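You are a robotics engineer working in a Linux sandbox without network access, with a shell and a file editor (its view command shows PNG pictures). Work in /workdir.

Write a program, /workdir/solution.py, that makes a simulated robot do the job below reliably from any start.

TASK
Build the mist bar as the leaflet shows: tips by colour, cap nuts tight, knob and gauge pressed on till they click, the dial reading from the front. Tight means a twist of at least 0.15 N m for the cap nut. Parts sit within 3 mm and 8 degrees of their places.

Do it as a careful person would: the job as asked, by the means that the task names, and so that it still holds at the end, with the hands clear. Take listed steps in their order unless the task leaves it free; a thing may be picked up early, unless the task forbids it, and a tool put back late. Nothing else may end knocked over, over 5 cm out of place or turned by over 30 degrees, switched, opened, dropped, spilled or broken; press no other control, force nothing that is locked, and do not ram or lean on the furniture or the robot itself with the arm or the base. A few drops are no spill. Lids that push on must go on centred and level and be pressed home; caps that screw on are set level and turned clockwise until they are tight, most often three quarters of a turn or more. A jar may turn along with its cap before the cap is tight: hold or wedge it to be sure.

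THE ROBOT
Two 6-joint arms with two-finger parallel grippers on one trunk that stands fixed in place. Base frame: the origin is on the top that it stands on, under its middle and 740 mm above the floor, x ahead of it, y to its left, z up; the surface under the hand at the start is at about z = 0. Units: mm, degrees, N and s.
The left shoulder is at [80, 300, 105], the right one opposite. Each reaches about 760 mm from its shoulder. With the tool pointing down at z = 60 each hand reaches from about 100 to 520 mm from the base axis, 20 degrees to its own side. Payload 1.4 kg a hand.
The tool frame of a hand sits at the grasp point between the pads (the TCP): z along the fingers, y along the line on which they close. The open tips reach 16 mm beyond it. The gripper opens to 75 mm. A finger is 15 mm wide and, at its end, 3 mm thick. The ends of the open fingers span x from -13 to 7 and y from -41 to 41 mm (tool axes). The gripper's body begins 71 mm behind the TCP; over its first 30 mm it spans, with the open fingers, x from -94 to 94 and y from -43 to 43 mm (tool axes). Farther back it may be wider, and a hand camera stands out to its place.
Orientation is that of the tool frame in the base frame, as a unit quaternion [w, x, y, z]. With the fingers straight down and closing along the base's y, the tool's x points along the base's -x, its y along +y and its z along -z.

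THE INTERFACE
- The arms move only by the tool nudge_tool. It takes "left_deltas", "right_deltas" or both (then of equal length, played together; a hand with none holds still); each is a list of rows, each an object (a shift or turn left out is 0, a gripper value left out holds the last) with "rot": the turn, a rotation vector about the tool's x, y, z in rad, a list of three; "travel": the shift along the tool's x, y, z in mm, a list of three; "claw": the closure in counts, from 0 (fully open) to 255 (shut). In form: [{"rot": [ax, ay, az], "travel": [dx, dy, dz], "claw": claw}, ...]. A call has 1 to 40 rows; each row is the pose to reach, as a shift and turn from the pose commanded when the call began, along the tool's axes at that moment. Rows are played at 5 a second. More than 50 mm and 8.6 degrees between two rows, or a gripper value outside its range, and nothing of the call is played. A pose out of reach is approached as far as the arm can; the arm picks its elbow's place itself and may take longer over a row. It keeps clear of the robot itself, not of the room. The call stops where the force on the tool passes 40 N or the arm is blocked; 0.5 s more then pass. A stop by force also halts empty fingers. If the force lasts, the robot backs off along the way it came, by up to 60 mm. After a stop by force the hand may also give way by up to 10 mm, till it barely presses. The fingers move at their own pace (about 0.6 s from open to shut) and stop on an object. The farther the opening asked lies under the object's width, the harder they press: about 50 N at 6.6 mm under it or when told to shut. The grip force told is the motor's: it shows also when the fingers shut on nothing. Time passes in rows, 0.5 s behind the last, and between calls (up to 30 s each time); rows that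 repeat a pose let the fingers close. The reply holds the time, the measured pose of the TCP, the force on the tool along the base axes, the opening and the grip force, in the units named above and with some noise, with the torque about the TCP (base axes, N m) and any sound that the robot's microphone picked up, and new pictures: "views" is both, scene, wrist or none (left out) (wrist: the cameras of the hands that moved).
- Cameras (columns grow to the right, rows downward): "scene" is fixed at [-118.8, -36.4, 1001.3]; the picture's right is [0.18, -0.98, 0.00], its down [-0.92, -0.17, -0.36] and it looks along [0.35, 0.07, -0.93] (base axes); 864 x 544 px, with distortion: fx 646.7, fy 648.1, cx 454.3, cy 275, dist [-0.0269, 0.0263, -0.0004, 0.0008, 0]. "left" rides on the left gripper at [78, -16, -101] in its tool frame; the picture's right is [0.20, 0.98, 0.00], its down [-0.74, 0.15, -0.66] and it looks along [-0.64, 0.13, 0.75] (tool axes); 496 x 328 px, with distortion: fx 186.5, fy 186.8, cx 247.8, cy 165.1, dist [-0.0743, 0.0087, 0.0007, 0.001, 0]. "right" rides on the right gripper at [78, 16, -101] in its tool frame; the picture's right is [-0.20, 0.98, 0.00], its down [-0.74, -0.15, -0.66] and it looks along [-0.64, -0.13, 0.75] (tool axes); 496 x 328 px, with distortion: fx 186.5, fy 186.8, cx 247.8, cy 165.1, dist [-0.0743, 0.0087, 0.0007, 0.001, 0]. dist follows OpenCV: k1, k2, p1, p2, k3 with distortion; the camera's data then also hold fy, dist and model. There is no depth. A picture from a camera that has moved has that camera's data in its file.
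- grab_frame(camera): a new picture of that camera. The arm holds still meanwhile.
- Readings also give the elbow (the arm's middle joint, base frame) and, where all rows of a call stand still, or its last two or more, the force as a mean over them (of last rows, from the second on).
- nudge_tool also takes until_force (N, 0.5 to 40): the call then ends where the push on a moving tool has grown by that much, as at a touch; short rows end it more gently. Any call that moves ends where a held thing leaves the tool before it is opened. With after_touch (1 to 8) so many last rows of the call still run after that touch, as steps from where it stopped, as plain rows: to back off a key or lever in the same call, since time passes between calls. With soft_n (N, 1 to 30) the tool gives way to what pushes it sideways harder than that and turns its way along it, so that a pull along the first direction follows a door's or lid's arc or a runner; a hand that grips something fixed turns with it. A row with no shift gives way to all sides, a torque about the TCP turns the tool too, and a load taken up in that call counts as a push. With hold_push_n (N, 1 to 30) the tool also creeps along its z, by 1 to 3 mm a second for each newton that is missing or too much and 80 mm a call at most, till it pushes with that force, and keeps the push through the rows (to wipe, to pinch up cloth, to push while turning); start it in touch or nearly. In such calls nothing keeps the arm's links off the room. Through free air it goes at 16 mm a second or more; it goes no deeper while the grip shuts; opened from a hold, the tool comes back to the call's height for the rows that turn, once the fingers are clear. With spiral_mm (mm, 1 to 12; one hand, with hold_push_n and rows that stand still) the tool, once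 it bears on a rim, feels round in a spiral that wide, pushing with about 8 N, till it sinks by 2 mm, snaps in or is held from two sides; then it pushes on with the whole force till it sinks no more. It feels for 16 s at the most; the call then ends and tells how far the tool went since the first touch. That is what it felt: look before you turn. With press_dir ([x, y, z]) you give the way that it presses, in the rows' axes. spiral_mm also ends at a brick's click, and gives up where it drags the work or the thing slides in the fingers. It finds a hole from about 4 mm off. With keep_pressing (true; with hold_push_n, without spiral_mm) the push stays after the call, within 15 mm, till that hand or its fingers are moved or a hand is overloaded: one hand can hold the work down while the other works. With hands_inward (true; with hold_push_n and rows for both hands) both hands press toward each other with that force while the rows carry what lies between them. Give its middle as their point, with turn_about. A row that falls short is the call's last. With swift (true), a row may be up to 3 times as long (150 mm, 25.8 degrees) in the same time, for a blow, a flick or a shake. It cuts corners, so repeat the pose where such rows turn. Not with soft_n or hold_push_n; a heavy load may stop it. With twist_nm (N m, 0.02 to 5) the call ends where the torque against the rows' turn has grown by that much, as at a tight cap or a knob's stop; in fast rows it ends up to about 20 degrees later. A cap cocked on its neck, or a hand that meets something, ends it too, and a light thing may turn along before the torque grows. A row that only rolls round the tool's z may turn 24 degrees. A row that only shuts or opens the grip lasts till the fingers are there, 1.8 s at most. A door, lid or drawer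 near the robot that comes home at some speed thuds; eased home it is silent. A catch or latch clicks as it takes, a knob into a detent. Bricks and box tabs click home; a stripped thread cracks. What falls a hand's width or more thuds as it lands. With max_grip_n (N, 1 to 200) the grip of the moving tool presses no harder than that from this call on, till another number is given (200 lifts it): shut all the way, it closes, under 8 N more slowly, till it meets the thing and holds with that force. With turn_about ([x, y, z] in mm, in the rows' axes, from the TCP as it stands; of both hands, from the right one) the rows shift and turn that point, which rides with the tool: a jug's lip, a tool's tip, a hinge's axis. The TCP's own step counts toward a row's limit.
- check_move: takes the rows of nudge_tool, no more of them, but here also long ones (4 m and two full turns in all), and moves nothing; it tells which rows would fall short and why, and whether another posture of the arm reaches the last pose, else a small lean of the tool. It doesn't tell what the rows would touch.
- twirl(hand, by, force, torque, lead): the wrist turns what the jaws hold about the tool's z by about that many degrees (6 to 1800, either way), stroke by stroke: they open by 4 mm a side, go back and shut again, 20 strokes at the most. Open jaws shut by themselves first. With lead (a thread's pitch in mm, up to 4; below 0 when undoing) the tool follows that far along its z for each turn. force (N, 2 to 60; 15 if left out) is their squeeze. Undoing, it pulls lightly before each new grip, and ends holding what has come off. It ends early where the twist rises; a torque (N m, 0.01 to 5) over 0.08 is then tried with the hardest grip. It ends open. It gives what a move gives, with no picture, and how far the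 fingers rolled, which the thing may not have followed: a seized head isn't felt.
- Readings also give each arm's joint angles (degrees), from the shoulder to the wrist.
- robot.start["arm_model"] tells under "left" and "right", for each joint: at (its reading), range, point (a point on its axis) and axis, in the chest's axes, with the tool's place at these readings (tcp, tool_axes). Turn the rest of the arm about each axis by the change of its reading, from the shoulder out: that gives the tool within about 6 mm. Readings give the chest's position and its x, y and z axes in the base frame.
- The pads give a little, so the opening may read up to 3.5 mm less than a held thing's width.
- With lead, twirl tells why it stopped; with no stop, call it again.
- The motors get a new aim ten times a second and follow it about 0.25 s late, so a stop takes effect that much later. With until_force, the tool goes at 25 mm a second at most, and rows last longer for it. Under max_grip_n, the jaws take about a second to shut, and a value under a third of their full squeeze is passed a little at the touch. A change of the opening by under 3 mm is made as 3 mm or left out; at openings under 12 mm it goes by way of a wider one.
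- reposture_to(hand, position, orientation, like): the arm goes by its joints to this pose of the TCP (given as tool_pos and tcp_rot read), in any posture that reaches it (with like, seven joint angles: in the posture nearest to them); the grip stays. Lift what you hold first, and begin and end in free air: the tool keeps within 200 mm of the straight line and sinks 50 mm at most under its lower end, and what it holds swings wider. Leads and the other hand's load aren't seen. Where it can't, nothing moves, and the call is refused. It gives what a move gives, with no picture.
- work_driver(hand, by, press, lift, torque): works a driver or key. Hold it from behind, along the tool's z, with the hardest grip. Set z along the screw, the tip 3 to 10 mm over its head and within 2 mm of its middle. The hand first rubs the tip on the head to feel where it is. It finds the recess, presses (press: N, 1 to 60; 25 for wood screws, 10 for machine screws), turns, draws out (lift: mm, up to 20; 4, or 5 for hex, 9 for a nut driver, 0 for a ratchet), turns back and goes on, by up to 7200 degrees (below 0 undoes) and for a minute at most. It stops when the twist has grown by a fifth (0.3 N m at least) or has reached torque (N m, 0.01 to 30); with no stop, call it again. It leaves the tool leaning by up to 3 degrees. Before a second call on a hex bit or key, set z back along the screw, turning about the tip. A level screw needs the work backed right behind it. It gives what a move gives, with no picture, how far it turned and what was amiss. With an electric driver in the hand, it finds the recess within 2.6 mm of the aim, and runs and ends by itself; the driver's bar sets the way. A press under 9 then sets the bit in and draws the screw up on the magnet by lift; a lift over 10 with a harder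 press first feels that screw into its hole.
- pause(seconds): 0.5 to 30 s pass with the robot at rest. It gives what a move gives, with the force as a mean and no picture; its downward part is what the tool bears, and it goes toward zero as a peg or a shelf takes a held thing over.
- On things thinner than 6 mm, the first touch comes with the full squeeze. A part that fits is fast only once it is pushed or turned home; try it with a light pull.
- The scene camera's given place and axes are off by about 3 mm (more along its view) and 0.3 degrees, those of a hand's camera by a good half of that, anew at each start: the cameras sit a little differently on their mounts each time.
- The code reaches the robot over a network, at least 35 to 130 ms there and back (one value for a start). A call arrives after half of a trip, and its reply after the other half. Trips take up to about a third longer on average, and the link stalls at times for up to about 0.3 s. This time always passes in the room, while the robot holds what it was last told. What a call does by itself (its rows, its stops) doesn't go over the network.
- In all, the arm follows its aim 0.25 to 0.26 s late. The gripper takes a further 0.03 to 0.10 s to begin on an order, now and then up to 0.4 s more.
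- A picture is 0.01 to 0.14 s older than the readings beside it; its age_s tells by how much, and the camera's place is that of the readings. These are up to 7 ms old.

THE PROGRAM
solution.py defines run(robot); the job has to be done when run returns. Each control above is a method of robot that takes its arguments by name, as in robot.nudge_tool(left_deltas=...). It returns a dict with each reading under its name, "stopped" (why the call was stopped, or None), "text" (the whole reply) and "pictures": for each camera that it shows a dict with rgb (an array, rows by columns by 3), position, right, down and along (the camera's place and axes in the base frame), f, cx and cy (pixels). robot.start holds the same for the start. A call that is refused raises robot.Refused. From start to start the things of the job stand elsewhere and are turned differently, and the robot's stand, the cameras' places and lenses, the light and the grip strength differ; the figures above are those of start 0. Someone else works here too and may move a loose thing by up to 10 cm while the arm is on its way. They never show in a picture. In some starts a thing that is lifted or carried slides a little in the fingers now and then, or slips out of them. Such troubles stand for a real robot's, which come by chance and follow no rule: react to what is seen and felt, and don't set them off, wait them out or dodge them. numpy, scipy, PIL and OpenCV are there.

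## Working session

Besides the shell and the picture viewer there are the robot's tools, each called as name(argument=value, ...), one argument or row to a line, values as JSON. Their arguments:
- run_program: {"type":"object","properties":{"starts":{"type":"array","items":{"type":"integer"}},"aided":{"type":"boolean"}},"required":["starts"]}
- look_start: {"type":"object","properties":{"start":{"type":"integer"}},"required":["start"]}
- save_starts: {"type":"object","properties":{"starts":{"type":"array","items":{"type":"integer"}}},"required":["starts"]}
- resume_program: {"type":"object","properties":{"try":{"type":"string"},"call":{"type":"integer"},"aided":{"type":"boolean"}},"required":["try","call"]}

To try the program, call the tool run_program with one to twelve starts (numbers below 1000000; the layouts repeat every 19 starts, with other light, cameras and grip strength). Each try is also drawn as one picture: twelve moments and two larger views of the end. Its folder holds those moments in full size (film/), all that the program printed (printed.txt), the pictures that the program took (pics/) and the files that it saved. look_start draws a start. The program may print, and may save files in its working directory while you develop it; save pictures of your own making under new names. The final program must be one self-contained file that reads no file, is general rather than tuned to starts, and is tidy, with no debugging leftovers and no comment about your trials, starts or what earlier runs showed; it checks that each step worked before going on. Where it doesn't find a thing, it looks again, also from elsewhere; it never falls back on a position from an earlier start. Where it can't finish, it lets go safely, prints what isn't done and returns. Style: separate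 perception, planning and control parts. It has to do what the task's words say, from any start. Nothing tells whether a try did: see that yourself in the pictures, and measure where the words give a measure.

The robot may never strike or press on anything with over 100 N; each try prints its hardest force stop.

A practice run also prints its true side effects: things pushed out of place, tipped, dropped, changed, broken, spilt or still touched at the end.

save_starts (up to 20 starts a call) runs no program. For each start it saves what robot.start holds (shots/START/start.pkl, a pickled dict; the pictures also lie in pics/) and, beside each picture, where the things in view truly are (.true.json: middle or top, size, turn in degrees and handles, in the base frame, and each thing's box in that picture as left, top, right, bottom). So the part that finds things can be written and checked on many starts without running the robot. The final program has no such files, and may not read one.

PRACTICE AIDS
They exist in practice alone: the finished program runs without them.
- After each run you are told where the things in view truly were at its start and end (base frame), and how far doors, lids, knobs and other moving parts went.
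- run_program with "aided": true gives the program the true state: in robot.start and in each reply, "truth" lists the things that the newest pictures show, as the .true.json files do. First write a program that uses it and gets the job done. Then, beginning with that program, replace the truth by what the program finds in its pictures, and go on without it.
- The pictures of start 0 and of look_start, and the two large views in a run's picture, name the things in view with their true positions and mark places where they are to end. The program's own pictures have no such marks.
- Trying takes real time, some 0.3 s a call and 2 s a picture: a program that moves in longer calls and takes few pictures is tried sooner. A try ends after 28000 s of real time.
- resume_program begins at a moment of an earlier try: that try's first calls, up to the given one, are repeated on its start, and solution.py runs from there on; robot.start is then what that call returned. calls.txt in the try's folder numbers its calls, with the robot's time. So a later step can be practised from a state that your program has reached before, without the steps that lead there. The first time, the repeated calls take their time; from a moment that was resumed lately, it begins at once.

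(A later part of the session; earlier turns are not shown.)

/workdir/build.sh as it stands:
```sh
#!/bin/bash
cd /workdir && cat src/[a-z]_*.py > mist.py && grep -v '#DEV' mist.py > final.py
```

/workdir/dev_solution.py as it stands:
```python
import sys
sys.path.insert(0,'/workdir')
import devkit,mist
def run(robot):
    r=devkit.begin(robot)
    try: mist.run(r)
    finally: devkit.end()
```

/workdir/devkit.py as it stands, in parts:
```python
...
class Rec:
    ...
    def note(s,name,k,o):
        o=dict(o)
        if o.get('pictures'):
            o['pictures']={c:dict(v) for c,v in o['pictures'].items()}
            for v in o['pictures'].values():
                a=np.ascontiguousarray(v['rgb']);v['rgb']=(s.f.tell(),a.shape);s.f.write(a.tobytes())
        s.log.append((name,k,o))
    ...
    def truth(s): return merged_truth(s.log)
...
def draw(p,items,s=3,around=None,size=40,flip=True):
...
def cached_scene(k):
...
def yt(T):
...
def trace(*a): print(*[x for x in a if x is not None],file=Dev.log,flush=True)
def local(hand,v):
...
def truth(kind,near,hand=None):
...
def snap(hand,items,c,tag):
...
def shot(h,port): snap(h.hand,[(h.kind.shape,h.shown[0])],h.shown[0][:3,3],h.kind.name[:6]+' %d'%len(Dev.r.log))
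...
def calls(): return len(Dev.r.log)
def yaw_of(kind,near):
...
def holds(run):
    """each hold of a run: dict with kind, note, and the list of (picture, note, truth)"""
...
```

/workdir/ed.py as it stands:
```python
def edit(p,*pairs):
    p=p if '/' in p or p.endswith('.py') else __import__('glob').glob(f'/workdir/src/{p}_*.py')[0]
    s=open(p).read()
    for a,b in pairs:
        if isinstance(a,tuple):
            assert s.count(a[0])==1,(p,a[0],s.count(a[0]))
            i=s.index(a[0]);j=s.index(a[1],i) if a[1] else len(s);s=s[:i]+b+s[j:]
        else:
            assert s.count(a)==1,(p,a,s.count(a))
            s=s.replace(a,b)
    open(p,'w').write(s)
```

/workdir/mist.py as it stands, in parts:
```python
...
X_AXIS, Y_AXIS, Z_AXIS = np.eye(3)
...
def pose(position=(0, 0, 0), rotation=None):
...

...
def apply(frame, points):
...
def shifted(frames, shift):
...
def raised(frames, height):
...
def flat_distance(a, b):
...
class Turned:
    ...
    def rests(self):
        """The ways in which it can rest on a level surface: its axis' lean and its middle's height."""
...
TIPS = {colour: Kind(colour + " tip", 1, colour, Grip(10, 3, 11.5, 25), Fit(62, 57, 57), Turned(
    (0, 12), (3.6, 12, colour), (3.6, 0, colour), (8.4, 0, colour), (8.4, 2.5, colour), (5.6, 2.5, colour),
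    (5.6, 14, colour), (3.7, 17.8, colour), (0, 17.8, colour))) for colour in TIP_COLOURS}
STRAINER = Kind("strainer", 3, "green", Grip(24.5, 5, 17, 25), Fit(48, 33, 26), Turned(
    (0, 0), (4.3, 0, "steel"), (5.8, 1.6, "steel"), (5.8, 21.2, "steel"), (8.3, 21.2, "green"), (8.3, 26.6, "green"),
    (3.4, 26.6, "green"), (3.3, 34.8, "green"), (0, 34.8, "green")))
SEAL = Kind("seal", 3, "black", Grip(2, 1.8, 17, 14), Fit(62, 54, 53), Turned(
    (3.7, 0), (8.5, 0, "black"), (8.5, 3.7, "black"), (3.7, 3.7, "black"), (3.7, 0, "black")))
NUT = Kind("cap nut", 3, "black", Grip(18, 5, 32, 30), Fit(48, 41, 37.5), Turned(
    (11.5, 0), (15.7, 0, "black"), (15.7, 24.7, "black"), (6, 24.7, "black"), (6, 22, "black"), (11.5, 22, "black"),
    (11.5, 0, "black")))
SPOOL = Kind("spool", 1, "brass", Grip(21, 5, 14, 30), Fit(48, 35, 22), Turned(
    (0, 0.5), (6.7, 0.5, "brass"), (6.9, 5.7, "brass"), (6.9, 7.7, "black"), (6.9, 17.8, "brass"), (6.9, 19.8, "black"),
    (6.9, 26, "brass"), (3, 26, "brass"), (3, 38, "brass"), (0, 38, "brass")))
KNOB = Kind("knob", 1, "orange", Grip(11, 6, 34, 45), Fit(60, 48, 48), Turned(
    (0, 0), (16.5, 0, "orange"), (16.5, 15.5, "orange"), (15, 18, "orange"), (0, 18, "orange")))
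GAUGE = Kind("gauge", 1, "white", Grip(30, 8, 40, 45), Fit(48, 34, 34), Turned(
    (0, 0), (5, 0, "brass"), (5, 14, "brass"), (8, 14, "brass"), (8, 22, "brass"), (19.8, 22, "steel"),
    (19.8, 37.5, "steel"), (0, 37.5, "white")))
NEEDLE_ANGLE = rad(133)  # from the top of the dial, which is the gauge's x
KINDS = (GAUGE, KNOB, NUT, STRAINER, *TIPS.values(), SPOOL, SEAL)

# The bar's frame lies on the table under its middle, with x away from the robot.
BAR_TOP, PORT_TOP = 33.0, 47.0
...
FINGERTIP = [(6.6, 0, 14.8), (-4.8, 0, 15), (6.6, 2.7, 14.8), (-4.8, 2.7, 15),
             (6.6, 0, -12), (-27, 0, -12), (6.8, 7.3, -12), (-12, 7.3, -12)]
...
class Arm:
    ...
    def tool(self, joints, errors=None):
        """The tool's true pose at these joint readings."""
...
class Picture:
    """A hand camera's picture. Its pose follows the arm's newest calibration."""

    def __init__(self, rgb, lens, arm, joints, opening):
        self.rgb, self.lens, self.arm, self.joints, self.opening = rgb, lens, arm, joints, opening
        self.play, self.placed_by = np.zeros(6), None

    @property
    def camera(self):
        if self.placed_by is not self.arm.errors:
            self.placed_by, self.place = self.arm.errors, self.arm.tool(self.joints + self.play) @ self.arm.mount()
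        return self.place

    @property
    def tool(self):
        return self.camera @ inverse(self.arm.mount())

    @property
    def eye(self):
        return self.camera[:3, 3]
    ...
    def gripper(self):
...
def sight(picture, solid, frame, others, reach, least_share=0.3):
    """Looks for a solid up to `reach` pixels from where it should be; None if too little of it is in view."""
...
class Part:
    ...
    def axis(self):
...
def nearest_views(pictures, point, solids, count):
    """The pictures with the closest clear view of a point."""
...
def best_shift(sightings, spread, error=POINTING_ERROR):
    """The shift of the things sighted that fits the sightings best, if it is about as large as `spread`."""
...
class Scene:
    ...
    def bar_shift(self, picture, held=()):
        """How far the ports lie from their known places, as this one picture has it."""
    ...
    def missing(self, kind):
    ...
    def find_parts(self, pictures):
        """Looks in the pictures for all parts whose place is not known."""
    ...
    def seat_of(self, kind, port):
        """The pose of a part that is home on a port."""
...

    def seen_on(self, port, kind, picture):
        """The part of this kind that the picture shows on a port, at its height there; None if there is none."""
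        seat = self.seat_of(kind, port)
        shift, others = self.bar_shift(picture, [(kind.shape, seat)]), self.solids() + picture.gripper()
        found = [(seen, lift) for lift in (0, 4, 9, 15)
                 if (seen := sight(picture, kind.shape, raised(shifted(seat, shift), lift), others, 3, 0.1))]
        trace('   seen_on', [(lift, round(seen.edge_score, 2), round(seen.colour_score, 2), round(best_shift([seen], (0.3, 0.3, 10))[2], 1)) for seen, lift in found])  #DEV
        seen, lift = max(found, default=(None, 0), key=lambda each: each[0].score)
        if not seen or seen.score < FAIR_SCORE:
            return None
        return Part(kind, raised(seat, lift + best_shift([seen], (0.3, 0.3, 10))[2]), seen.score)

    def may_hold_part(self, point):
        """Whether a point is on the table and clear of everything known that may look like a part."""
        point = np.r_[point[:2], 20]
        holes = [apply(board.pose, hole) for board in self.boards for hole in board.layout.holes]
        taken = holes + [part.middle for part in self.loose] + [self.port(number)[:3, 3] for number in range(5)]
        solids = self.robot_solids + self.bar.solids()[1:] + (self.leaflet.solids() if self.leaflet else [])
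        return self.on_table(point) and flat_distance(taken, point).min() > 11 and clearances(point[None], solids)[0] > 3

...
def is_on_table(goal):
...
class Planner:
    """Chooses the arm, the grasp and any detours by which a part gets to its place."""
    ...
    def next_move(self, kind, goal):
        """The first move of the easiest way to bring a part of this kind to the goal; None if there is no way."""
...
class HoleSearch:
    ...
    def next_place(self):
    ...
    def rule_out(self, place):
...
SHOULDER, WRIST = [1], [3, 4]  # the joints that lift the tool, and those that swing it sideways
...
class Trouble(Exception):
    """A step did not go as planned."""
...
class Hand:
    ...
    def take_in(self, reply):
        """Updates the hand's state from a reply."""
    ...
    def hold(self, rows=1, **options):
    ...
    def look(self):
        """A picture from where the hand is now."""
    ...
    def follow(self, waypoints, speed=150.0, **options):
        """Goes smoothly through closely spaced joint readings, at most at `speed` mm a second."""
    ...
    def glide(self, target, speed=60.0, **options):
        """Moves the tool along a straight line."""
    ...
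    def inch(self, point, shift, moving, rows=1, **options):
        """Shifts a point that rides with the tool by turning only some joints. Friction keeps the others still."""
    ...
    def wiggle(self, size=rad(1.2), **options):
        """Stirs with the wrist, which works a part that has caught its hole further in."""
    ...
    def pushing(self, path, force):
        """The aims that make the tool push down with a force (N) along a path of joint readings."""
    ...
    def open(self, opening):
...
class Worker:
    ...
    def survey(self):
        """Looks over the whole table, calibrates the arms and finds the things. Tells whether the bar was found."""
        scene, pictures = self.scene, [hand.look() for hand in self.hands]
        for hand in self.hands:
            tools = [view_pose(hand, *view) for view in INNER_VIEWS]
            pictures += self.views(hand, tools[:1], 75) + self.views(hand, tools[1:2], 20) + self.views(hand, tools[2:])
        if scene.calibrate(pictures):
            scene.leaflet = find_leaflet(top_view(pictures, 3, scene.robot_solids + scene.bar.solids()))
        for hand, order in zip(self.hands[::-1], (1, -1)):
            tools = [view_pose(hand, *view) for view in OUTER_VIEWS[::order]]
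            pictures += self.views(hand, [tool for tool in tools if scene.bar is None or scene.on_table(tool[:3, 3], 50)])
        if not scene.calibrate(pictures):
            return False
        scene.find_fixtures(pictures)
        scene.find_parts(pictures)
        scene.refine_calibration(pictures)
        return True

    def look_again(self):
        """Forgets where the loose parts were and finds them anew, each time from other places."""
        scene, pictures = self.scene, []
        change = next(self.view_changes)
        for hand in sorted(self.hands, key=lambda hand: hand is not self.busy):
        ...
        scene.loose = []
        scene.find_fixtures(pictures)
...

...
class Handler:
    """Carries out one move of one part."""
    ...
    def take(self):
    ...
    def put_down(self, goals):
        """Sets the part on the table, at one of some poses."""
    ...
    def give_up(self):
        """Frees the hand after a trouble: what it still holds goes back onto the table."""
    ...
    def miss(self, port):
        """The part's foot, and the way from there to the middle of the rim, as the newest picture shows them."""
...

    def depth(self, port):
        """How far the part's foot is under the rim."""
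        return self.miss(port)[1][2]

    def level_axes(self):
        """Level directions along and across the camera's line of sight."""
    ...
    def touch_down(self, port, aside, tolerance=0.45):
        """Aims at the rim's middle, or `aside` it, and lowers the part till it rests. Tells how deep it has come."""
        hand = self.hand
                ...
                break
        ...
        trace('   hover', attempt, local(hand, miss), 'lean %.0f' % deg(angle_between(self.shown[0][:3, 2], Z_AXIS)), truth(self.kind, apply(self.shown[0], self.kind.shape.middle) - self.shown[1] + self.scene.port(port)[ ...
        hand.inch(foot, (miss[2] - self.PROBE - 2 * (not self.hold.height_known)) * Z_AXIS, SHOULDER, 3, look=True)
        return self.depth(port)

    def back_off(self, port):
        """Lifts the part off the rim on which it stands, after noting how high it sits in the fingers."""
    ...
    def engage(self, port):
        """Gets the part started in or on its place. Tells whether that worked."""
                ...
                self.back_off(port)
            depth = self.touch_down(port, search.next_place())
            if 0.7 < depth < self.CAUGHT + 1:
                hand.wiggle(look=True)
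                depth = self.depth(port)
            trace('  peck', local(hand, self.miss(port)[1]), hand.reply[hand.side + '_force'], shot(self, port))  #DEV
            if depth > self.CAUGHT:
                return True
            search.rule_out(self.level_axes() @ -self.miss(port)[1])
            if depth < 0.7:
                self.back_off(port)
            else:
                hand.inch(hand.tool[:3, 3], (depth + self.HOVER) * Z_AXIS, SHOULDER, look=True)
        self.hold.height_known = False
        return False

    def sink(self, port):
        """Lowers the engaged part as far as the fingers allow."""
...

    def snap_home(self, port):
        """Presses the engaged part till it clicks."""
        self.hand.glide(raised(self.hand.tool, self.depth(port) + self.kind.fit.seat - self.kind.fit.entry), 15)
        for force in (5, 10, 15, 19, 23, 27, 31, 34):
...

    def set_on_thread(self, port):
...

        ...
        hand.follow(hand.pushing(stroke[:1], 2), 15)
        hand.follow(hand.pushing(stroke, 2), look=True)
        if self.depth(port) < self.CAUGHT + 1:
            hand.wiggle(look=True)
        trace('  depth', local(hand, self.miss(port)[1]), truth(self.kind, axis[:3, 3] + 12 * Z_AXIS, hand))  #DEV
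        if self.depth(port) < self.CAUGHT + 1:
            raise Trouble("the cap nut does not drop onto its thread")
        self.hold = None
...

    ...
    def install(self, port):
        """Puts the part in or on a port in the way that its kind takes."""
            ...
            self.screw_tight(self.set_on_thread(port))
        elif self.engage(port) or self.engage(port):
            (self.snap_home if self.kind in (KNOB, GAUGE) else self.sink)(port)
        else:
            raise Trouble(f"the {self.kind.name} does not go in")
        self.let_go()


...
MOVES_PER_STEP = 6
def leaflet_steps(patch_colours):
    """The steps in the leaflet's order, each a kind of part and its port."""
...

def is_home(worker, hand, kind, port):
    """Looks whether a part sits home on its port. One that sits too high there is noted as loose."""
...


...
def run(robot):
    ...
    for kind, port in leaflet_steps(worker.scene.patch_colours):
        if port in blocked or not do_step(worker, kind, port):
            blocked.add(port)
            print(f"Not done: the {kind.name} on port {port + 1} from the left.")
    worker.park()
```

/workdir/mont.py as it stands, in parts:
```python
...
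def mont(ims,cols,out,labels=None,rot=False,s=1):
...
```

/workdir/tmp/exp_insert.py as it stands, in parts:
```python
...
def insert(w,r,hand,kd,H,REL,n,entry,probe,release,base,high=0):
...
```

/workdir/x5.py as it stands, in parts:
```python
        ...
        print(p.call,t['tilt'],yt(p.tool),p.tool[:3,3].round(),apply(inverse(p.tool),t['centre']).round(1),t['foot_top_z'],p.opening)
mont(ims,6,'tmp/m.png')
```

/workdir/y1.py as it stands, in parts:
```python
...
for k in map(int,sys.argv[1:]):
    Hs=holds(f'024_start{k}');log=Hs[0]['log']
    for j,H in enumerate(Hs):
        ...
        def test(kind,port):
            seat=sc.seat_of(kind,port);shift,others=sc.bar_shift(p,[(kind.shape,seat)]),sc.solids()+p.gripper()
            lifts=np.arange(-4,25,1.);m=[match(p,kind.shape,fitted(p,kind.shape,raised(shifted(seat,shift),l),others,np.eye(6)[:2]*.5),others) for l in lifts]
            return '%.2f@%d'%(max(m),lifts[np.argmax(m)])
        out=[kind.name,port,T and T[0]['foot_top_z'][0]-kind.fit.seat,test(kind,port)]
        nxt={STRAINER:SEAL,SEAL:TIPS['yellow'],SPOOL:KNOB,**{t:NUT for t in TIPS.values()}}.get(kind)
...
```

```bash
cd /workdir; python3 - <<'EOF'
s=open('y1.py').read()
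i=s.index("            lifts=np.arange");j=s.index("        out=[kind")
s=s[:i]+'''            R=[]
            for l in (0,5,10,15,20):
                seen=sight(p,kind.shape,raised(shifted(seat,shift),l),others,3,0.1)
                if seen: R.append((seen.score,seen.edge_score,l+best_shift([seen],(.3,.3,10))[2]))
            return '%.2f/%.2f@%.1f'%max(R) if R else '-'
'''+s[j:]
open('y1.py','w').write(s)
EOF
export OMP_NUM_THREADS=1; (python3 y1.py 0 1 2 > tmp/a.txt 2>&1 & python3 y1.py 3 4 5 > tmp/b.txt 2>&1; wait); cat tmp/a.txt tmp/b.txt | sort -k2,2 -s | cut -c1-110
```

```text
0 blue tip 3 0.0 1.47/0.51@-0.7 | no gauge 0.35/0.12@-6.5 | no cap nut 0.30/0.27@-3.1
1 blue tip 3 0.0 1.55/0.61@-0.1 | no gauge 0.39/0.02@2.2 | no cap nut 0.45/0.31@10.3
2 blue tip 3 0.0 1.58/0.63@-0.8 | no gauge 0.27/0.12@12.4 | no cap nut 0.40/0.30@10.7
3 blue tip 3 0.0 1.52/0.60@-1.4 | no gauge 0.46/0.17@-7.7 | no cap nut 0.47/0.41@10.3
4 blue tip 3 0.0 1.56/0.63@-1.4 | no gauge 0.61/0.22@-0.3 | no cap nut 0.40/0.39@-6.8
0 cap nut 2 0.5 1.57/0.69@0.2
0 cap nut 3 0.5 1.53/0.59@0.4 | no gauge 0.51/0.10@0.8
1 cap nut 1 0.5 1.53/0.65@0.5 | no spool 1.05/0.35@-0.6
1 cap nut 2 0.5 1.52/0.62@-0.8
1 cap nut 3 0.5 1.47/0.58@-0.6 | no gauge 0.49/0.19@0.1
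2 cap nut 1 0.5 1.40/0.58@0.0 | no spool 1.14/0.31@-1.5
2 cap nut 2 0.5 1.50/0.67@-0.5
2 cap nut 3 0.5 1.57/0.62@-0.0 | no gauge 0.50/0.21@1.5
3 cap nut 1 0.5 1.42/0.56@-0.2 | no spool 1.12/0.24@-5.8
3 cap nut 2 0.5 1.57/0.66@-0.3
3 cap nut 3 0.5 1.50/0.55@-0.3 | no gauge 0.33/0.14@-2.2
4 cap nut 1 0.5 1.51/0.62@-0.1 | no spool 0.87/0.31@-1.8
4 cap nut 3 0.5 1.64/0.71@-0.2 | no gauge 0.85/0.30@4.7
5 cap nut 2 0.5 1.58/0.65@0.1
0 gauge 4 0.0 1.52/0.68@-0.5
1 gauge 4 0.0 1.52/0.71@-3.0
3 gauge 4 0.0 1.33/0.63@-3.5
4 gauge 4 0.0 1.60/0.74@-0.3
5 gauge 4 0.0 1.40/0.71@0.0
1 knob 0 0.0 1.50/0.60@-2.8
3 knob 0 0.0 1.49/0.54@-0.6
5 knob 0 0.0 1.51/0.59@0.2
0 red tip 1 [] 0.51/0.51@-3.5 | no spool 0.94/0.38@6.5 | no cap nut 0.57/0.17@18.4
1 red tip 1 0.0 1.62/0.63@0.6 | no spool 1.05/0.35@-2.1 | no cap nut 0.44/0.27@10.1
2 red tip 1 0.0 1.44/0.46@0.0 | no spool 0.99/0.33@-1.1 | no cap nut 0.48/0.28@2.8
3 red tip 1 0.0 1.53/0.59@-0.1 | no spool 1.44/0.50@-6.5 | no cap nut 0.53/0.50@-7.9
4 red tip 1 0.0 1.48/0.53@-1.0 | no spool 0.97/0.37@-0.8 | no cap nut 0.45/0.32@6.1
0 seal 1 0.0 1.22/0.61@-0.1 | no spool 1.21/0.37@-1.8 | no yellow tip 0.28/0.29@-5.1
0 seal 2 0.0 1.22/0.73@-1.6 | no yellow tip 0.27/0.29@-4.5
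0 seal 3 0.0 1.13/0.71@-1.6 | no gauge 0.30/0.10@13.4 | no yellow tip 0.32/0.32@-4.9
1 seal 1 0.0 1.35/0.73@-0.7 | no spool 0.99/0.34@2.3 | no yellow tip 0.27/0.29@-4.1
1 seal 2 0.0 1.35/0.73@-1.0 | no yellow tip 0.26/0.26@-4.8
1 seal 3 0.0 1.29/0.67@-0.7 | no gauge 0.24/0.05@-3.3 | no yellow tip 0.23/0.26@-4.1
2 seal 1 0.0 1.20/0.71@-0.5 | no spool 0.97/0.39@3.8 | no yellow tip 0.31/0.36@-4.2
2 seal 2 0.0 1.18/0.75@-0.7 | no yellow tip 0.37/0.39@-6.0
2 seal 3 0.0 1.23/0.74@-0.5 | no gauge 0.48/0.17@-0.8 | no yellow tip 0.41/0.49@-4.4
3 seal 1 0.0 1.24/0.73@-1.6 | no spool 1.75/0.90@18.1 | no yellow tip 0.38/0.39@-5.2
3 seal 2 0.0 1.21/0.70@-1.6 | no yellow tip 0.33/0.35@-4.4
3 seal 3 0.0 0.98/0.60@-1.5 | no gauge 0.82/0.03@23.9 | no yellow tip 0.28/0.28@22.2
4 seal 1 0.0 1.16/0.66@-1.3 | no spool 0.98/0.35@-0.9 | no yellow tip 0.31/0.30@-4.9
4 seal 2 0.0 1.31/0.72@-0.8 | no yellow tip 0.24/0.26@-3.7
4 seal 3 0.0 1.27/0.67@-0.2 | no gauge 0.44/-0.01@22.3 | no yellow tip 0.29/0.29@-4.0
5 seal 1 0.0 1.33/0.72@-0.6 | no spool 0.96/0.31@-2.9 | no yellow tip 0.27/0.29@-4.1
5 seal 2 0.0 1.38/0.76@-0.2 | no yellow tip 0.30/0.31@-3.9
5 seal 3 [] - | no gauge - | no yellow tip -
0 spool 0 18.0 1.17/0.34@-3.1 | no knob 0.48/0.31@-2.4
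1 spool 0 19.0 1.47/0.51@-2.7 | no knob 0.78/0.58@1.9
2 spool 0 0.0 1.21/0.36@0.4 | no knob 0.39/0.28@-0.1
3 spool 0 0.0 1.21/0.32@-3.7 | no knob 0.45/0.33@-3.9
5 spool 0 0.0 1.29/0.43@-0.9 | no knob 0.33/0.21@-5.0
0 strainer 1 0.0 1.46/0.58@-0.8 | no spool 1.07/0.38@-0.9 | no strainer 0.44/0.44@-5.1 | no seal 0.58/0.59@-3.
0 strainer 2 0.0 1.28/0.42@-0.1 | no strainer 0.30/0.30@-5.1 | no seal 0.42/0.42@-4.1
0 strainer 3 0.0 1.45/0.62@-1.1 | no gauge 0.94/0.33@-7.2 | no seal 0.74/0.74@-6.2
1 strainer 1 0.0 1.47/0.62@-0.7 | no spool 0.88/0.25@2.2 | no strainer 0.29/0.29@-5.3 | no seal 0.67/0.68@-4.1
1 strainer 2 0.0 1.46/0.63@-1.1 | no strainer 0.61/0.60@0.4 | no seal 0.70/0.70@-5.3
1 strainer 3 0.0 1.46/0.59@0.5 | no gauge 0.53/0.21@5.4 | no seal 0.75/0.25@13.7
2 strainer 1 0.0 1.47/0.62@-1.1 | no spool 1.06/0.36@1.9 | no strainer 0.41/0.41@-3.2 | no seal 0.61/0.63@-5.8
2 strainer 2 0.0 1.48/0.64@-1.4 | no strainer 0.38/0.36@19.9 | no seal 0.68/0.71@-5.9
2 strainer 3 0.0 1.39/0.60@-0.8 | no gauge 0.35/-0.03@25.3 | no seal 0.64/0.12@20.6
3 strainer 1 0.0 1.47/0.65@-1.7 | no spool 1.66/0.85@6.3 | no strainer 0.50/0.50@-4.5 | no seal 0.74/0.74@-5.8
3 strainer 2 0.0 1.40/0.56@-1.6 | no strainer 0.40/0.40@-2.0 | no seal 0.68/0.69@-6.1
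3 strainer 3 0.0 1.46/0.60@-0.3 | no gauge 0.61/-0.06@25.3 | no seal 0.63/0.65@-5.7
4 strainer 1 0.0 1.45/0.61@-1.1 | no spool 0.96/0.30@1.0 | no strainer 0.35/0.35@-3.9 | no seal 0.61/0.63@-4.3
4 strainer 2 0.0 1.43/0.62@-0.7 | no strainer 0.48/0.48@-2.1 | no seal 0.73/0.73@-6.1
4 strainer 3 0.0 1.49/0.61@-4.0 | no gauge 0.86/0.23@9.0 | no seal 0.74/0.76@-7.2
5 strainer 1 0.0 1.46/0.61@-0.6 | no spool 0.91/0.29@-3.6 | no strainer 0.31/0.31@-3.8 | no seal 0.69/0.70@-4.
5 strainer 2 0.0 1.60/0.72@-3.1 | no strainer 0.48/0.48@-2.5 | no seal 0.80/0.80@-5.8
5 strainer 3 0.0 1.16/0.50@7.1 | no gauge 0.57/0.21@16.6 | no seal 0.72/0.25@16.6
0 yellow tip 2 0.0 1.50/0.60@-0.3 | no cap nut 0.30/0.29@6.7
1 yellow tip 2 0.0 1.54/0.63@0.1 | no cap nut 0.33/0.32@-2.1
2 yellow tip 2 0.0 1.48/0.57@-0.5 | no cap nut 0.23/0.23@0.2
3 yellow tip 2 0.0 1.48/0.62@-0.2 | no cap nut 0.45/0.44@-5.8
4 yellow tip 2 [] 0.34/0.34@-4.0 | no cap nut 0.35/0.25@-3.6
5 yellow tip 2 0.0 1.56/0.69@-0.8 | no cap nut 0.34/0.33@10.3
```

```bash
cd /workdir; cat > y2.py <<'EOF'
from devkit import *
ims=[]
for k in range(6):
    Hs=holds(f'024_start{k}');log=Hs[0]['log']
    for j,H in enumerate(Hs):
        kind,h,sc=H['kind'],H['hand'],H['scene'];last=H['seq'][-1][0].call
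        c=apply(H['seq'][-1][0].tool@H['seq'][-1][1]['grip'],kind.shape.middle)
        port=int(np.argmin([flat_distance(sc.port(n)[:3,3],c) for n in range(5)]))
        if flat_distance(sc.port(port)[:3,3],c)>12 or not(kind is SPOOL or (kind is STRAINER and (port==1 and k in(1,2,3,4) or port==3 and k==5))): continue
        i=last+1
        while i<len(log) and not((log[i][2].get('pictures') or {}).get(h.side) and log[i][2][h.side+'_width']>kind.grip.width+4): i+=1
        h.take_in(log[i][2]);p=h.picture
        pp=0 if port<3 else 3
        im=np.ascontiguousarray(draw(p,[],4,sc.port(pp)[:3,3]+(0,0,8),40));cv2.putText(im,'%d %s'%(k,kind.name),(3,18),0,.7,(0,255,255),1,cv2.LINE_AA);ims.append(im)
mont(ims,4,'tmp/m.png',s=1)
EOF
python3 y2.py
```

```text
(no output)
```

View /workdir/tmp/m.png

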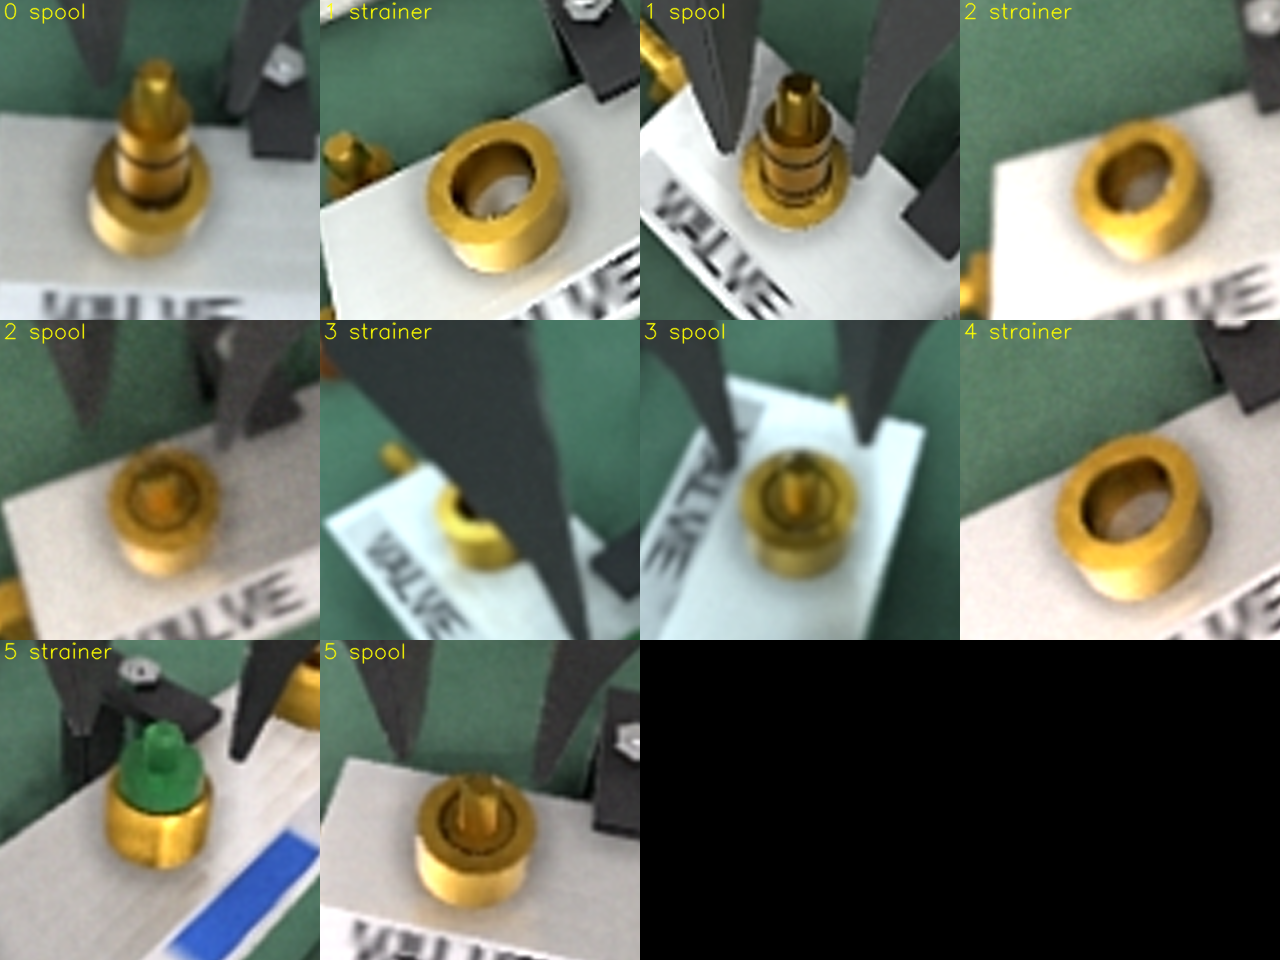

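```bash
cd /workdir; cat > /tmp/e3.py <<'EOF'
import sys; sys.path.insert(0,'/workdir')
from ed import edit
edit('e',
(("    def seen_on(self, port, kind, picture):","    def may_hold_part("),
'''    def seen_on(self, port, kind, pictures):
        """The part of this kind on a port, as low as any picture shows it there; None if none shows it."""
        seat, solids, parts = self.seat_of(kind, port), self.solids(), []
        for picture in nearest_views(pictures, apply(seat, kind.shape.top * Z_AXIS), solids, 4):
            frame = shifted(seat, self.bar_shift(picture, [(kind.shape, seat)]))
            found = [(seen.score - 0.15 * bool(lift), lift, seen) for lift in (0, 5, 10, 15, 20)
                     if (seen := sight(picture, kind.shape, raised(frame, lift), solids + picture.gripper(), 3, 0.2))]
            score, lift, seen = max(found, default=(0, 0, None), key=score_of)
            trace('   seen_on %.2f' % score, seen and '%.2f %.1f' % (seen.colour_score, lift + best_shift([seen], (0.3, 0.3, 10))[2]))  #DEV
            if score > 0.9 and seen.colour_score > 0.25:
                parts.append(Part(kind, raised(seat, lift + best_shift([seen], (0.3, 0.3, 10))[2]), score))
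        return min(parts, default=None, key=lambda part: part.pose[2, 3])

'''))
edit('h',
('''        """Forgets where the loose parts were and finds them anew, each time from other places."""''',
 '''        """Forgets where the loose parts were and finds them anew, each time from other places. Returns the pictures."""'''),
('''        scene.find_parts(pictures)

    def park''','''        scene.find_parts(pictures)
        return pictures

    def park'''))
edit('i',
('''    def depth(self, port):
        """How far the part's foot is under the rim."""
        return self.miss(port)[1][2]
''','''    @property
    def depth(self):
        """How far the part's foot is under the rim."""
        return self.kind.fit.entry - (self.hand.tool @ self.hold.frame)[2, 3]
'''),
('''lowers the part till it rests. Tells how deep it has come."""''','''lowers the part till it rests."""'''),
('''SHOULDER, 3, look=True)
        return self.depth(port)
''','''SHOULDER, 3)
'''),
('''            depth = self.touch_down(port, search.next_place())
            if 0.7 < depth < self.CAUGHT + 1:
                hand.wiggle(look=True)
                depth = self.depth(port)
            trace('  peck', local(hand, self.miss(port)[1]), hand.reply[hand.side + '_force'], shot(self, port))  #DEV
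            if depth > self.CAUGHT:
                return True
            search.rule_out(self.level_axes() @ -self.miss(port)[1])
            if depth < 0.7:
                self.back_off(port)
            else:
                hand.inch(hand.tool[:3, 3], (depth + self.HOVER) * Z_AXIS, SHOULDER, look=True)
''','''            self.touch_down(port, search.next_place())
            if 0.7 < self.depth < self.CAUGHT + 1:
                hand.wiggle()
            trace('  peck %.1f' % self.depth, hand.reply[hand.side + '_force'])  #DEV
            if self.depth > self.CAUGHT:
                return True
            search.rule_out(self.level_axes() @ -self.miss(port)[1])
            shot(self, port)  #DEV
            if self.depth < 0.7:
                self.back_off(port)
            else:
                hand.inch(hand.tool[:3, 3], (self.depth + self.HOVER) * Z_AXIS, SHOULDER, look=True)
'''),
(("    def sink(self, port):","    def snap_home("),
'''    def sink(self):
        """Lowers the engaged part as far as the fingers allow."""
        hand, fit = self.hand, self.kind.fit
        for attempt in range(4):
            short = fit.entry - fit.release - self.depth
            if short < 1 + attempt / 2:
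                trace('  sunk', attempt, '%.1f' % short, 'tips %.1f' % apply(hand.tool, FINGERTIP)[:, 2].min(), truth(self.kind, apply(hand.tool @ self.hold.frame, self.kind.shape.middle), hand))  #DEV
                return
            hand.glide(raised(hand.tool, -short - 2), 15)
            if attempt:
                hand.wiggle()
        raise Trouble(f"the {self.kind.name} jams")

'''),
("    def snap_home(self, port):","    def snap_home(self):"),
("self.depth(port) + self.kind.fit.seat","self.depth + self.kind.fit.seat"),
('''        hand.follow(hand.pushing(stroke, 2), look=True)
        if self.depth(port) < self.CAUGHT + 1:
            hand.wiggle(look=True)
        trace('  depth', local(hand, self.miss(port)[1]), truth(self.kind, axis[:3, 3] + 12 * Z_AXIS, hand))  #DEV
        if self.depth(port) < self.CAUGHT + 1:
''','''        hand.follow(hand.pushing(stroke, 2))
        if self.depth < self.CAUGHT + 1:
            hand.wiggle()
        trace('  depth %.1f' % self.depth, truth(self.kind, axis[:3, 3] + 12 * Z_AXIS, hand))  #DEV
        if self.depth < self.CAUGHT + 1:
'''),
('''        elif self.engage(port) or self.engage(port):
            (self.snap_home if self.kind in (KNOB, GAUGE) else self.sink)(port)
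        else:
            raise Trouble(f"the {self.kind.name} does not go in")
''','''        elif not any(self.engage(port) for _ in range(2)):
            raise Trouble(f"the {self.kind.name} does not go in")
        elif self.kind in FASTENED:
            self.snap_home()
        else:
            self.sink()
'''))
edit('b',("KINDS = (GAUGE, KNOB, NUT, STRAINER, *TIPS.values(), SPOOL, SEAL)\n",
"KINDS = (GAUGE, KNOB, NUT, STRAINER, *TIPS.values(), SPOOL, SEAL)\nFASTENED = NUT, KNOB, GAUGE  # the others drop into place\n"))
edit('j',(("def is_home(","def run(robot)"),
'''def is_home(part):
    return part is not None and part.pose[2, 3] < part.kind.fit.seat + 3


def try_move(worker, move, port):
    """Carries out a move. Tells whether the part was fitted (True), put down (None) or met with trouble (False)."""
    handler = Handler(worker, move)
    trace(move.part.kind.name, port, handler.hand.side, yt(move.grasp), yt(move.release), 'cost %.1f' % move.cost, move.part.middle, '->', move.goal[:3, 3], 'call', calls())  #DEV
    try:
        handler.take()
        if is_on_table(move.goal):
            return handler.put_down([move.goal])
        handler.install(port)
        return True
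    except Trouble as trouble:
        print(f"Trying again, as {trouble}.")
        trace('TROUBLE', trouble, calls())  #DEV
        worker.planner.failures.append(move)
        handler.give_up()
        return False


def do_step(worker, kind, port):
    """Brings one part to its port, finding it anew after any trouble. Tells whether it is seen to be home."""
    scene = worker.scene
    for _ in range(MOVES_PER_STEP):
        move = worker.planner.next_move(kind, scene.seat_of(kind, port))
        if not move: trace('NO MOVE', kind.name, [(p.middle, p.axis) for p in scene.loose if p.kind is kind])  #DEV
        fitted_now = try_move(worker, move, port) if move else False
        if fitted_now is None:
            continue
        if fitted_now: snap(worker.busy, [(kind.shape, scene.seat_of(kind, port))], scene.port(port)[:3, 3] + (0, 0, 10), 'home'); trace('  home?', truth(kind, apply(scene.seat_of(kind, port), kind.shape.middle), worker.busy), yaw_of(kind, scene.port(port)[:3, 3]))  #DEV
        if fitted_now and is_home(scene.seen_on(port, kind, [worker.busy.look()])):
            return True
        trace('LOOK AGAIN', calls())  #DEV
        pictures = worker.look_again()
        part = scene.seen_on(port, kind, pictures) if scene.missing(kind) else None
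        if is_home(part) and (fitted_now or kind not in FASTENED):
            return True
        if part and kind is not NUT and not is_home(part):
            scene.loose.append(part)
    return False


'''),
('''        if port in blocked or not do_step(worker, kind, port):
            blocked.add(port)
''','''        if port not in blocked and do_step(worker, kind, port):
            worker.scene.stacks[port].append(Part(kind, worker.scene.seat_of(kind, port)))
        else:
            blocked.add(port)
'''))
EOF
python3 /tmp/e3.py; ./build.sh; cp dev_solution.py solution.py; cat > y3.py <<'EOF'
# planner: all steps on cached scenes + random dropped parts
import sys
from devkit import *
mist.trace=lambda *a:None
rng=np.random.default_rng(0)
for k in map(int,sys.argv[1:]):
    hands,sc=cached_scene(k);pl=Planner(sc,[h.arm for h in hands.values()]);out=[];t0=time.time()
    for kind,port in leaflet_steps(sc.patch_colours):
        n=0
        while True:
            m=pl.next_move(kind,sc.seat_of(kind,port));n+=1
            if m is None or n>4: out.append('NONE '+kind.name);break
            sc.loose.remove(m.part)
            if is_on_table(m.goal): sc.loose.append(Part(kind,m.goal,1.5));continue
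            sc.stacks[port].append(Part(kind,m.goal));out.append('%s%d%s:%.0f'%(kind.name[:3],port,'+'*(n-1),m.cost));break
    print(k,'%.0fs'%(time.time()-t0),*out,flush=True)
EOF
export OMP_NUM_THREADS=1; (python3 y3.py 0 2 4 6 8 10 12 14 16 18 > tmp/a.txt 2>&1 & python3 y3.py 1 3 5 7 9 11 13 15 17 > tmp/b.txt 2>&1; wait); cat tmp/a.txt tmp/b.txt | sort -n
```

```text
0 10s str1:2 str2:8 str3+:2 sea1:1 sea2:2 sea3:2 red1:9 yel2:4 blu3:6 cap1:1 cap2:1 cap3:1 spo0:2 kno0:0 gau4:0
1 7s str1:2 str2:3 str3:6 sea1:2 sea2:2 sea3:2 red1:5 yel2:3 blu3:6 cap1:1 cap2:1 cap3:0 spo0:3 kno0:1 gau4:0
2 8s str1:1 str2:1 str3:5 sea1:1 sea2:1 sea3:2 red1:10 yel2:6 blu3:5 cap1:0 cap2:0 cap3:1 spo0:1 kno0:0 gau4:0
3 7s str1:1 str2:1 str3:2 sea1:1 sea2:1 sea3:2 red1:5 yel2:5 blu3:5 cap1:0 cap2:0 cap3:1 spo0:2 kno0:1 gau4:0
4 14s str1:2 str2:3 str3:10 sea1:2 sea2:2 sea3:5 red1:6 yel2:3 blu3:5 cap1:1 cap2:1 cap3:0 spo0++:2 kno0:1 gau4:0
5 8s str1:2 str2:3 str3:6 sea1:2 sea2:2 sea3:5 red1:7 yel2:3 blu3:6 cap1:1 cap2:1 cap3:0 spo0:2 kno0:1 gau4:0
6 15s str1:1 str2:2 str3:2 sea1:1 sea2:2 sea3:3 red1+:2 yel2:3 blu3:6 cap1:0 cap2:1 cap3:1 spo0+:1 kno0:0 gau4:1
7 7s str1:2 str2:4 str3:11 sea1:2 sea2:2 sea3:5 red1:5 yel2:3 blu3:2 cap1:1 cap2:1 cap3:0 spo0:5 kno0:1 gau4:0
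8 8s str1:2 str2:4 str3:10 sea1:1 sea2:1 sea3:2 red1:5 yel2:2 blu3:2 cap1:0 cap2:0 cap3:0 spo0:2 kno0:1 gau4:0
9 7s str1:1 str2:5 str3:10 sea1:1 sea2:1 sea3:1 red1:3 yel2:2 blu3:5 cap1:0 cap2:0 cap3:0 spo0:2 kno0:1 gau4:0
10 8s str1:1 str2:1 str3:1 sea1:1 sea2:1 sea3:1 red1:5 yel2:2 blu3:5 cap1:1 cap2:0 cap3:0 spo0:2 kno0:3 gau4:0
11 7s str1:1 str2:1 str3:10 sea1:1 sea2:1 sea3:1 red1:5 yel2:5 blu3:3 cap1:0 cap2:0 cap3:0 spo0:1 kno0:0 gau4:0
12 9s str1:1 str2:1 str3:1 sea1:1 sea2:1 sea3:2 red1:7 yel2:6 blu3:6 cap1:0 cap2:1 cap3:1 spo0:1 kno0:1 gau4:0
13 7s str1:1 str2:1 str3:5 sea1:1 sea2:1 sea3:1 red1:5 yel2:5 blu3:5 cap1:0 cap2:0 cap3:0 spo0:3 kno0:2 gau4:0
14 8s str1:1 str2:2 str3:2 sea1:1 sea2:2 sea3:3 red1:9 yel2:6 blu3:3 cap1:0 cap2:1 cap3:1 spo0:2 kno0:0 gau4:1
15 9s str1:2 str2:2 str3:4 sea1:2 sea2:2 sea3:2 red1:8 yel2:3 blu3:5 cap1:1 cap2:1 cap3:0 spo0:1 kno0:0 gau4:0
16 9s str1:1 str2:2 str3:9 sea1:1 sea2:2 sea3:3 red1:7 yel2:3 blu3:4 cap1:0 cap2:1 cap3:0 spo0:5 kno0:0 gau4:0
17 7s str1:2 str2:1 str3:10 sea1:2 sea2:2 sea3:5 red1:5 yel2:3 blu3:5 cap1:1 cap2:1 cap3:0 spo0:5 kno0:1 gau4:0
18 9s str1:1 str2:1 str3:2 sea1:1 sea2:1 sea3:1 red1:2 yel2:5 blu3:5 cap1:0 cap2:0 cap3:0 spo0:1 kno0:1 gau4:0
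```

run_program(
  starts=[0,4,6,7],
  aided=true,
)

```text
start 0: the program ran to its end; ended at 1364 s after 784 calls; force stops 0; side effects: none; picture: runs/026_start0/film.png
truly, at the start (base frame, mm): green strainer middle [447.0, 53.0, 18.0], turned 67.0 degrees; black seal middle [138.0, 180.0, 14.0], turned -104.0 degrees; red spray tip middle [247.0, -274.0, 13.0], turned -104.0 degrees; green strainer middle [157.0, 232.0, 8.0], turned 3.0 degrees; black seal middle [124.0, 127.0, 14.0], turned -104.0 degrees; yellow spray tip middle [274.0, -187.0, 13.0], turned 83.0 degrees; green strainer middle [334.0, 148.0, 18.0], turned -13.0 degrees; black seal middle [110.0, 74.0, 14.0], turned -104.0 degrees; blue spray tip middle [260.0, -221.0, 13.0], turned -104.0 degrees; brass valve spool middle [188.0, -139.0, 19.0], turned 89.0 degrees; cap nut middle [277.0, 121.0, 13.0], turned -172.0 degrees; cap nut middle [277.0, 33.0, 13.0], turned -97.0 degrees; cap nut middle [252.0, -33.0, 13.0], turned 89.0 degrees; orange valve knob middle [387.0, 363.0, 9.0], turned 127.0 degrees; pressure gauge middle [309.0, -274.0, 23.0], turned -104.0 degrees; tip board middle [291.0, -229.0, 7.0], turned -104.0 degrees
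truly, at the end (base frame, mm): red spray tip middle [376.0, 100.0, 66.0], turned -38.0 degrees; yellow spray tip middle [377.0, 39.0, 66.0], turned 79.0 degrees; blue spray tip middle [377.0, -20.0, 66.0], turned -94.0 degrees; cap nut middle [377.0, -20.0, 51.0], turned -165.0 degrees; cap nut middle [377.0, 40.0, 51.0], turned -74.0 degrees; cap nut middle [377.0, 100.0, 51.0], turned 43.0 degrees; orange valve knob middle [377.0, 165.0, 57.0], turned 97.0 degrees; pressure gauge middle [377.0, -85.0, 53.0], turned -83.0 degrees; tip board middle [291.0, -229.0, 7.0], turned -104.0 degrees; strainer board middle [149.0, 120.0, 9.0], turned -105.0 degrees; leaflet middle [576.0, 98.0, 133.0], turned -89.0 degrees

start 4: the program ran to its end; ended at 2369 s after 1148 calls; force stops 0; side effects: none; picture: runs/026_start4/film.png
truly, at the start (base frame, mm): green strainer middle [166.0, -16.0, 18.0], turned 154.0 degrees; red spray tip middle [285.0, -338.0, 13.0], turned -60.0 degrees; yellow spray tip middle [232.0, -261.0, 13.0], turned -101.0 degrees; green strainer middle [101.0, 19.0, 18.0], turned 72.0 degrees; black seal middle [232.0, 85.0, 14.0], turned -90.0 degrees; blue spray tip middle [257.0, -290.0, 13.0], turned -60.0 degrees; brass valve spool middle [176.0, -226.0, 7.0], turned -91.0 degrees; cap nut middle [257.0, -1.0, 13.0], turned -85.0 degrees; cap nut middle [271.0, -58.0, 13.0], turned -109.0 degrees; cap nut middle [213.0, -58.0, 13.0], turned -73.0 degrees; orange valve knob middle [282.0, 307.0, 9.0], turned 5.0 degrees; pressure gauge middle [329.0, -294.0, 23.0], turned -60.0 degrees; tip board middle [284.0, -274.0, 7.0], turned -60.0 degrees; strainer board middle [258.0, 140.0, 9.0], turned -90.0 degrees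; leaflet middle [600.0, -57.0, 133.0], turned -91.0 degrees
truly, at the end (base frame, mm): yellow spray tip middle [377.0, -60.0, 66.0], turned -118.0 degrees; blue spray tip middle [377.0, -120.0, 66.0], turned -27.0 degrees; brass valve spool middle [129.0, 2.0, 7.0], turned 91.0 degrees; cap nut middle [377.0, -60.0, 51.0], turned -173.0 degrees; cap nut middle [377.0, -120.0, 51.0], turned -144.0 degrees; cap nut middle [377.0, 0.0, 51.0], turned -149.0 degrees; orange valve knob middle [282.0, 307.0, 9.0], turned 5.0 degrees; pressure gauge middle [377.0, -185.0, 53.0], turned -88.0 degrees; tip board middle [284.0, -274.0, 7.0], turned -60.0 degrees; strainer board middle [258.0, 140.0, 9.0], turned -90.0 degrees
Trying again, as the cap nut does not get tight.
Trying again, as the cap nut does not drop onto its thread.
Trying again, as the cap nut does not drop onto its thread.
Trying again, as the cap nut does not drop onto its thread.
Trying again, as the cap nut does not drop onto its thread.
Trying again, as the cap nut does not drop onto its thread.
Not done: the cap nut on port 3 from the left.
Trying again, as the fingers did not close on the spool.
Trying again, as the spool is not where it was.
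Not done: the spool on port 1 from the left.
Not done: the knob on port 1 from the left.

start 6: the program crashed; ended at 2774 s after 1300 calls; force stops 0; side effects: none; picture: runs/026_start6/film.png
truly, at the start (base frame, mm): green strainer middle [219.0, 121.0, 18.0], turned -95.0 degrees; black seal middle [174.0, 294.0, 14.0], turned -68.0 degrees; red spray tip middle [187.0, -241.0, 13.0], turned -101.0 degrees; green strainer middle [413.0, 38.0, 18.0], turned -81.0 degrees; yellow spray tip middle [180.0, -31.0, 9.0], turned -100.0 degrees; green strainer middle [253.0, 95.0, 18.0], turned 175.0 degrees; blue spray tip middle [197.0, -187.0, 13.0], turned -101.0 degrees; brass valve spool middle [235.0, -84.0, 7.0], turned -11.0 degrees; cap nut middle [294.0, 94.0, 13.0], turned -87.0 degrees; cap nut middle [237.0, 39.0, 13.0], turned -72.0 degrees; cap nut middle [291.0, -59.0, 13.0], turned -107.0 degrees; orange valve knob middle [360.0, 413.0, 9.0], turned -179.0 degrees; pressure gauge middle [249.0, -237.0, 23.0], turned -101.0 degrees; strainer board middle [219.0, 253.0, 9.0], turned -68.0 degrees; tip board middle [229.0, -193.0, 7.0], turned -101.0 degrees; leaflet middle [560.0, 137.0, 133.0], turned -85.0 degrees
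truly, at the end (base frame, mm): blue spray tip middle [377.0, -20.0, 66.0], turned -34.0 degrees; brass valve spool middle [235.0, -84.0, 7.0], turned -11.0 degrees; cap nut middle [377.0, -20.0, 51.0], turned -139.0 degrees; orange valve knob middle [360.0, 413.0, 9.0], turned -179.0 degrees; pressure gauge middle [249.0, -237.0, 23.0], turned -101.0 degrees; tip board middle [229.0, -193.0, 7.0], turned -101.0 degrees; strainer board middle [219.0, 253.0, 9.0], turned -68.0 degrees
was.
Trying again, as the strainer is not where it was.
Trying again, as the red tip can't be set down the way it is held.
Trying again, as the blue tip can't be set down the way it is held.
Trying again, as the cap nut does not get tight.
Trying again, as the cap nut does not drop onto its thread.
Trying again, as the cap nut does not drop onto its thread.
Trying again, as the cap nut does not drop onto its thread.
Trying again, as the cap nut does not drop onto its thread.
Trying again, as the cap nut does not drop onto its thread.
Not done: the cap nut on port 2 from the left.
Trying again, as the cap nut does not drop onto its thread.
Trying again, as the fingers did not close on the spool.
Traceback (most recent call last):
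  File "solution.py", line 6, in run
    try: mist.run(r)
         ~~~~~~~~^^^
  File "/workdir/mist.py", line 2228, in run
    if port not in blocked and do_step(worker, kind, port):
                               ~~~~~~~^^^^^^^^^^^^^^^^^^^^
  File "/workdir/mist.py", line 2212, in do_step
    pictures = worker.look_again()
  File "/workdir/mist.py", line 1849, in look_again
    pictures += self.views(hand, [tool for tool in tools if scene.on_table(tool[:3, 3], 50)])
                ~~~~~~~~~~^^^^^^^^^^^^^^^^^^^^^^^^^^^^^^^^^^^^^^^^^^^^^^^^^^^^^^^^^^^^^^^^^^^
  File "/workdir/mist.py", line 1821, in views
    self.travel(hand, tool, opening=opening, look=True)
    ~~~~~~~~~~~^^^^^^^^^^^^^^^^^^^^^^^^^^^^^^^^^^^^^^^^
  File "/workdir/mist.py", line 1813, in travel
    hand.follow(path + hand.aim_for(end) - end, 200, **options)
    ~~~~~~~~~~~^^^^^^^^^^^^^^^^^^^^^^^^^^^^^^^^^^^^^^^^^^^^^^^^
  File "/workdir/mist.py", line 1698, in follow
    self.play(list(path) + [path[-1]] * options.get("look", False), **options)
    ~~~~~~~~~^^^^^^^^^^^^^^^^^^^^^^^^^^^^^^^^^^^^^^^^^^^^^^^^^^^^^^^^^^^^^^^^^
  File "/workdir/mist.py", line 1659, in play
    self.take_in(self.robot.nudge_tool(**{self.side + "_deltas": rows}, views=views, **options))
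                 ~~~~~~~~~~~~~~~~~~~~~^^^^^^^^^^^^^^^^^^^^^^^^^^^^^^^^^^^^^^^^^^^^^^^^^^^^^^^^^
  File "/workdir/devkit.py", line 19, in f
    if len(s.log)>Dev.cap: raise SystemError('too many calls')
                           ^^^^^^^^^^^^^^^^^^^^^^^^^^^^^^^^^^^
SystemError: too many calls

start 7: the program ran to its end; ended at 1989 s after 990 calls; force stops 0; side effects: none; picture: runs/026_start7/film.png
truly, at the start (base frame, mm): green strainer middle [107.0, 180.0, 18.0], turned -64.0 degrees; red spray tip middle [319.0, -384.0, 13.0], turned -112.0 degrees; green strainer middle [362.0, 184.0, 18.0], turned -144.0 degrees; yellow spray tip middle [211.0, -136.0, 9.0], turned 85.0 degrees; green strainer middle [82.0, 113.0, 18.0], turned -75.0 degrees; blue spray tip middle [355.0, -333.0, 13.0], turned -68.0 degrees; brass valve spool middle [221.0, -239.0, 19.0], turned -146.0 degrees; cap nut middle [295.0, -1.0, 13.0], turned -99.0 degrees; cap nut middle [270.0, -59.0, 13.0], turned 16.0 degrees; cap nut middle [296.0, -198.0, 13.0], turned -112.0 degrees; orange valve knob middle [427.0, 153.0, 9.0], turned 162.0 degrees; pressure gauge middle [381.0, -393.0, 23.0], turned -112.0 degrees; tip board middle [369.0, -345.0, 7.0], turned -112.0 degrees; strainer board middle [258.0, 140.0, 9.0], turned -90.0 degrees; leaflet middle [609.0, 18.0, 133.0], turned -90.0 degrees
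truly, at the end (base frame, mm): red spray tip middle [145.0, 3.0, 7.0], turned -3.0 degrees; green strainer middle [377.0, 0.0, 44.0], turned 176.0 degrees; yellow spray tip middle [376.0, -60.0, 66.0], turned 65.0 degrees; black seal middle [378.0, 0.0, 55.0], turned -99.0 degrees; blue spray tip middle [377.0, -120.0, 66.0], turned -88.0 degrees; cap nut middle [377.0, -120.0, 51.0], turned -126.0 degrees; cap nut middle [377.0, -60.0, 51.0], turned -45.0 degrees; cap nut middle [296.0, -198.0, 13.0], turned -112.0 degrees; orange valve knob middle [377.0, 65.0, 57.0], turned 148.0 degrees; pressure gauge middle [377.0, -185.0, 53.0], turned -87.0 degrees; tip board middle [369.0, -345.0, 7.0], turned -112.0 degrees; strainer board middle [258.0, 140.0, 9.0], turned -90.0 degrees
Trying again, as the left hand does not reach far enough.
Trying again, as the fingers did not close on the seal.
Trying again, as the fingers did not close on the red tip.
Trying again, as the fingers did not close on the red tip.
Trying again, as the fingers did not close on the red tip.
Trying again, as the fingers did not close on the red tip.
Not done: the red tip on port 2 from the left.
Not done: the cap nut on port 2 from the left.
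```

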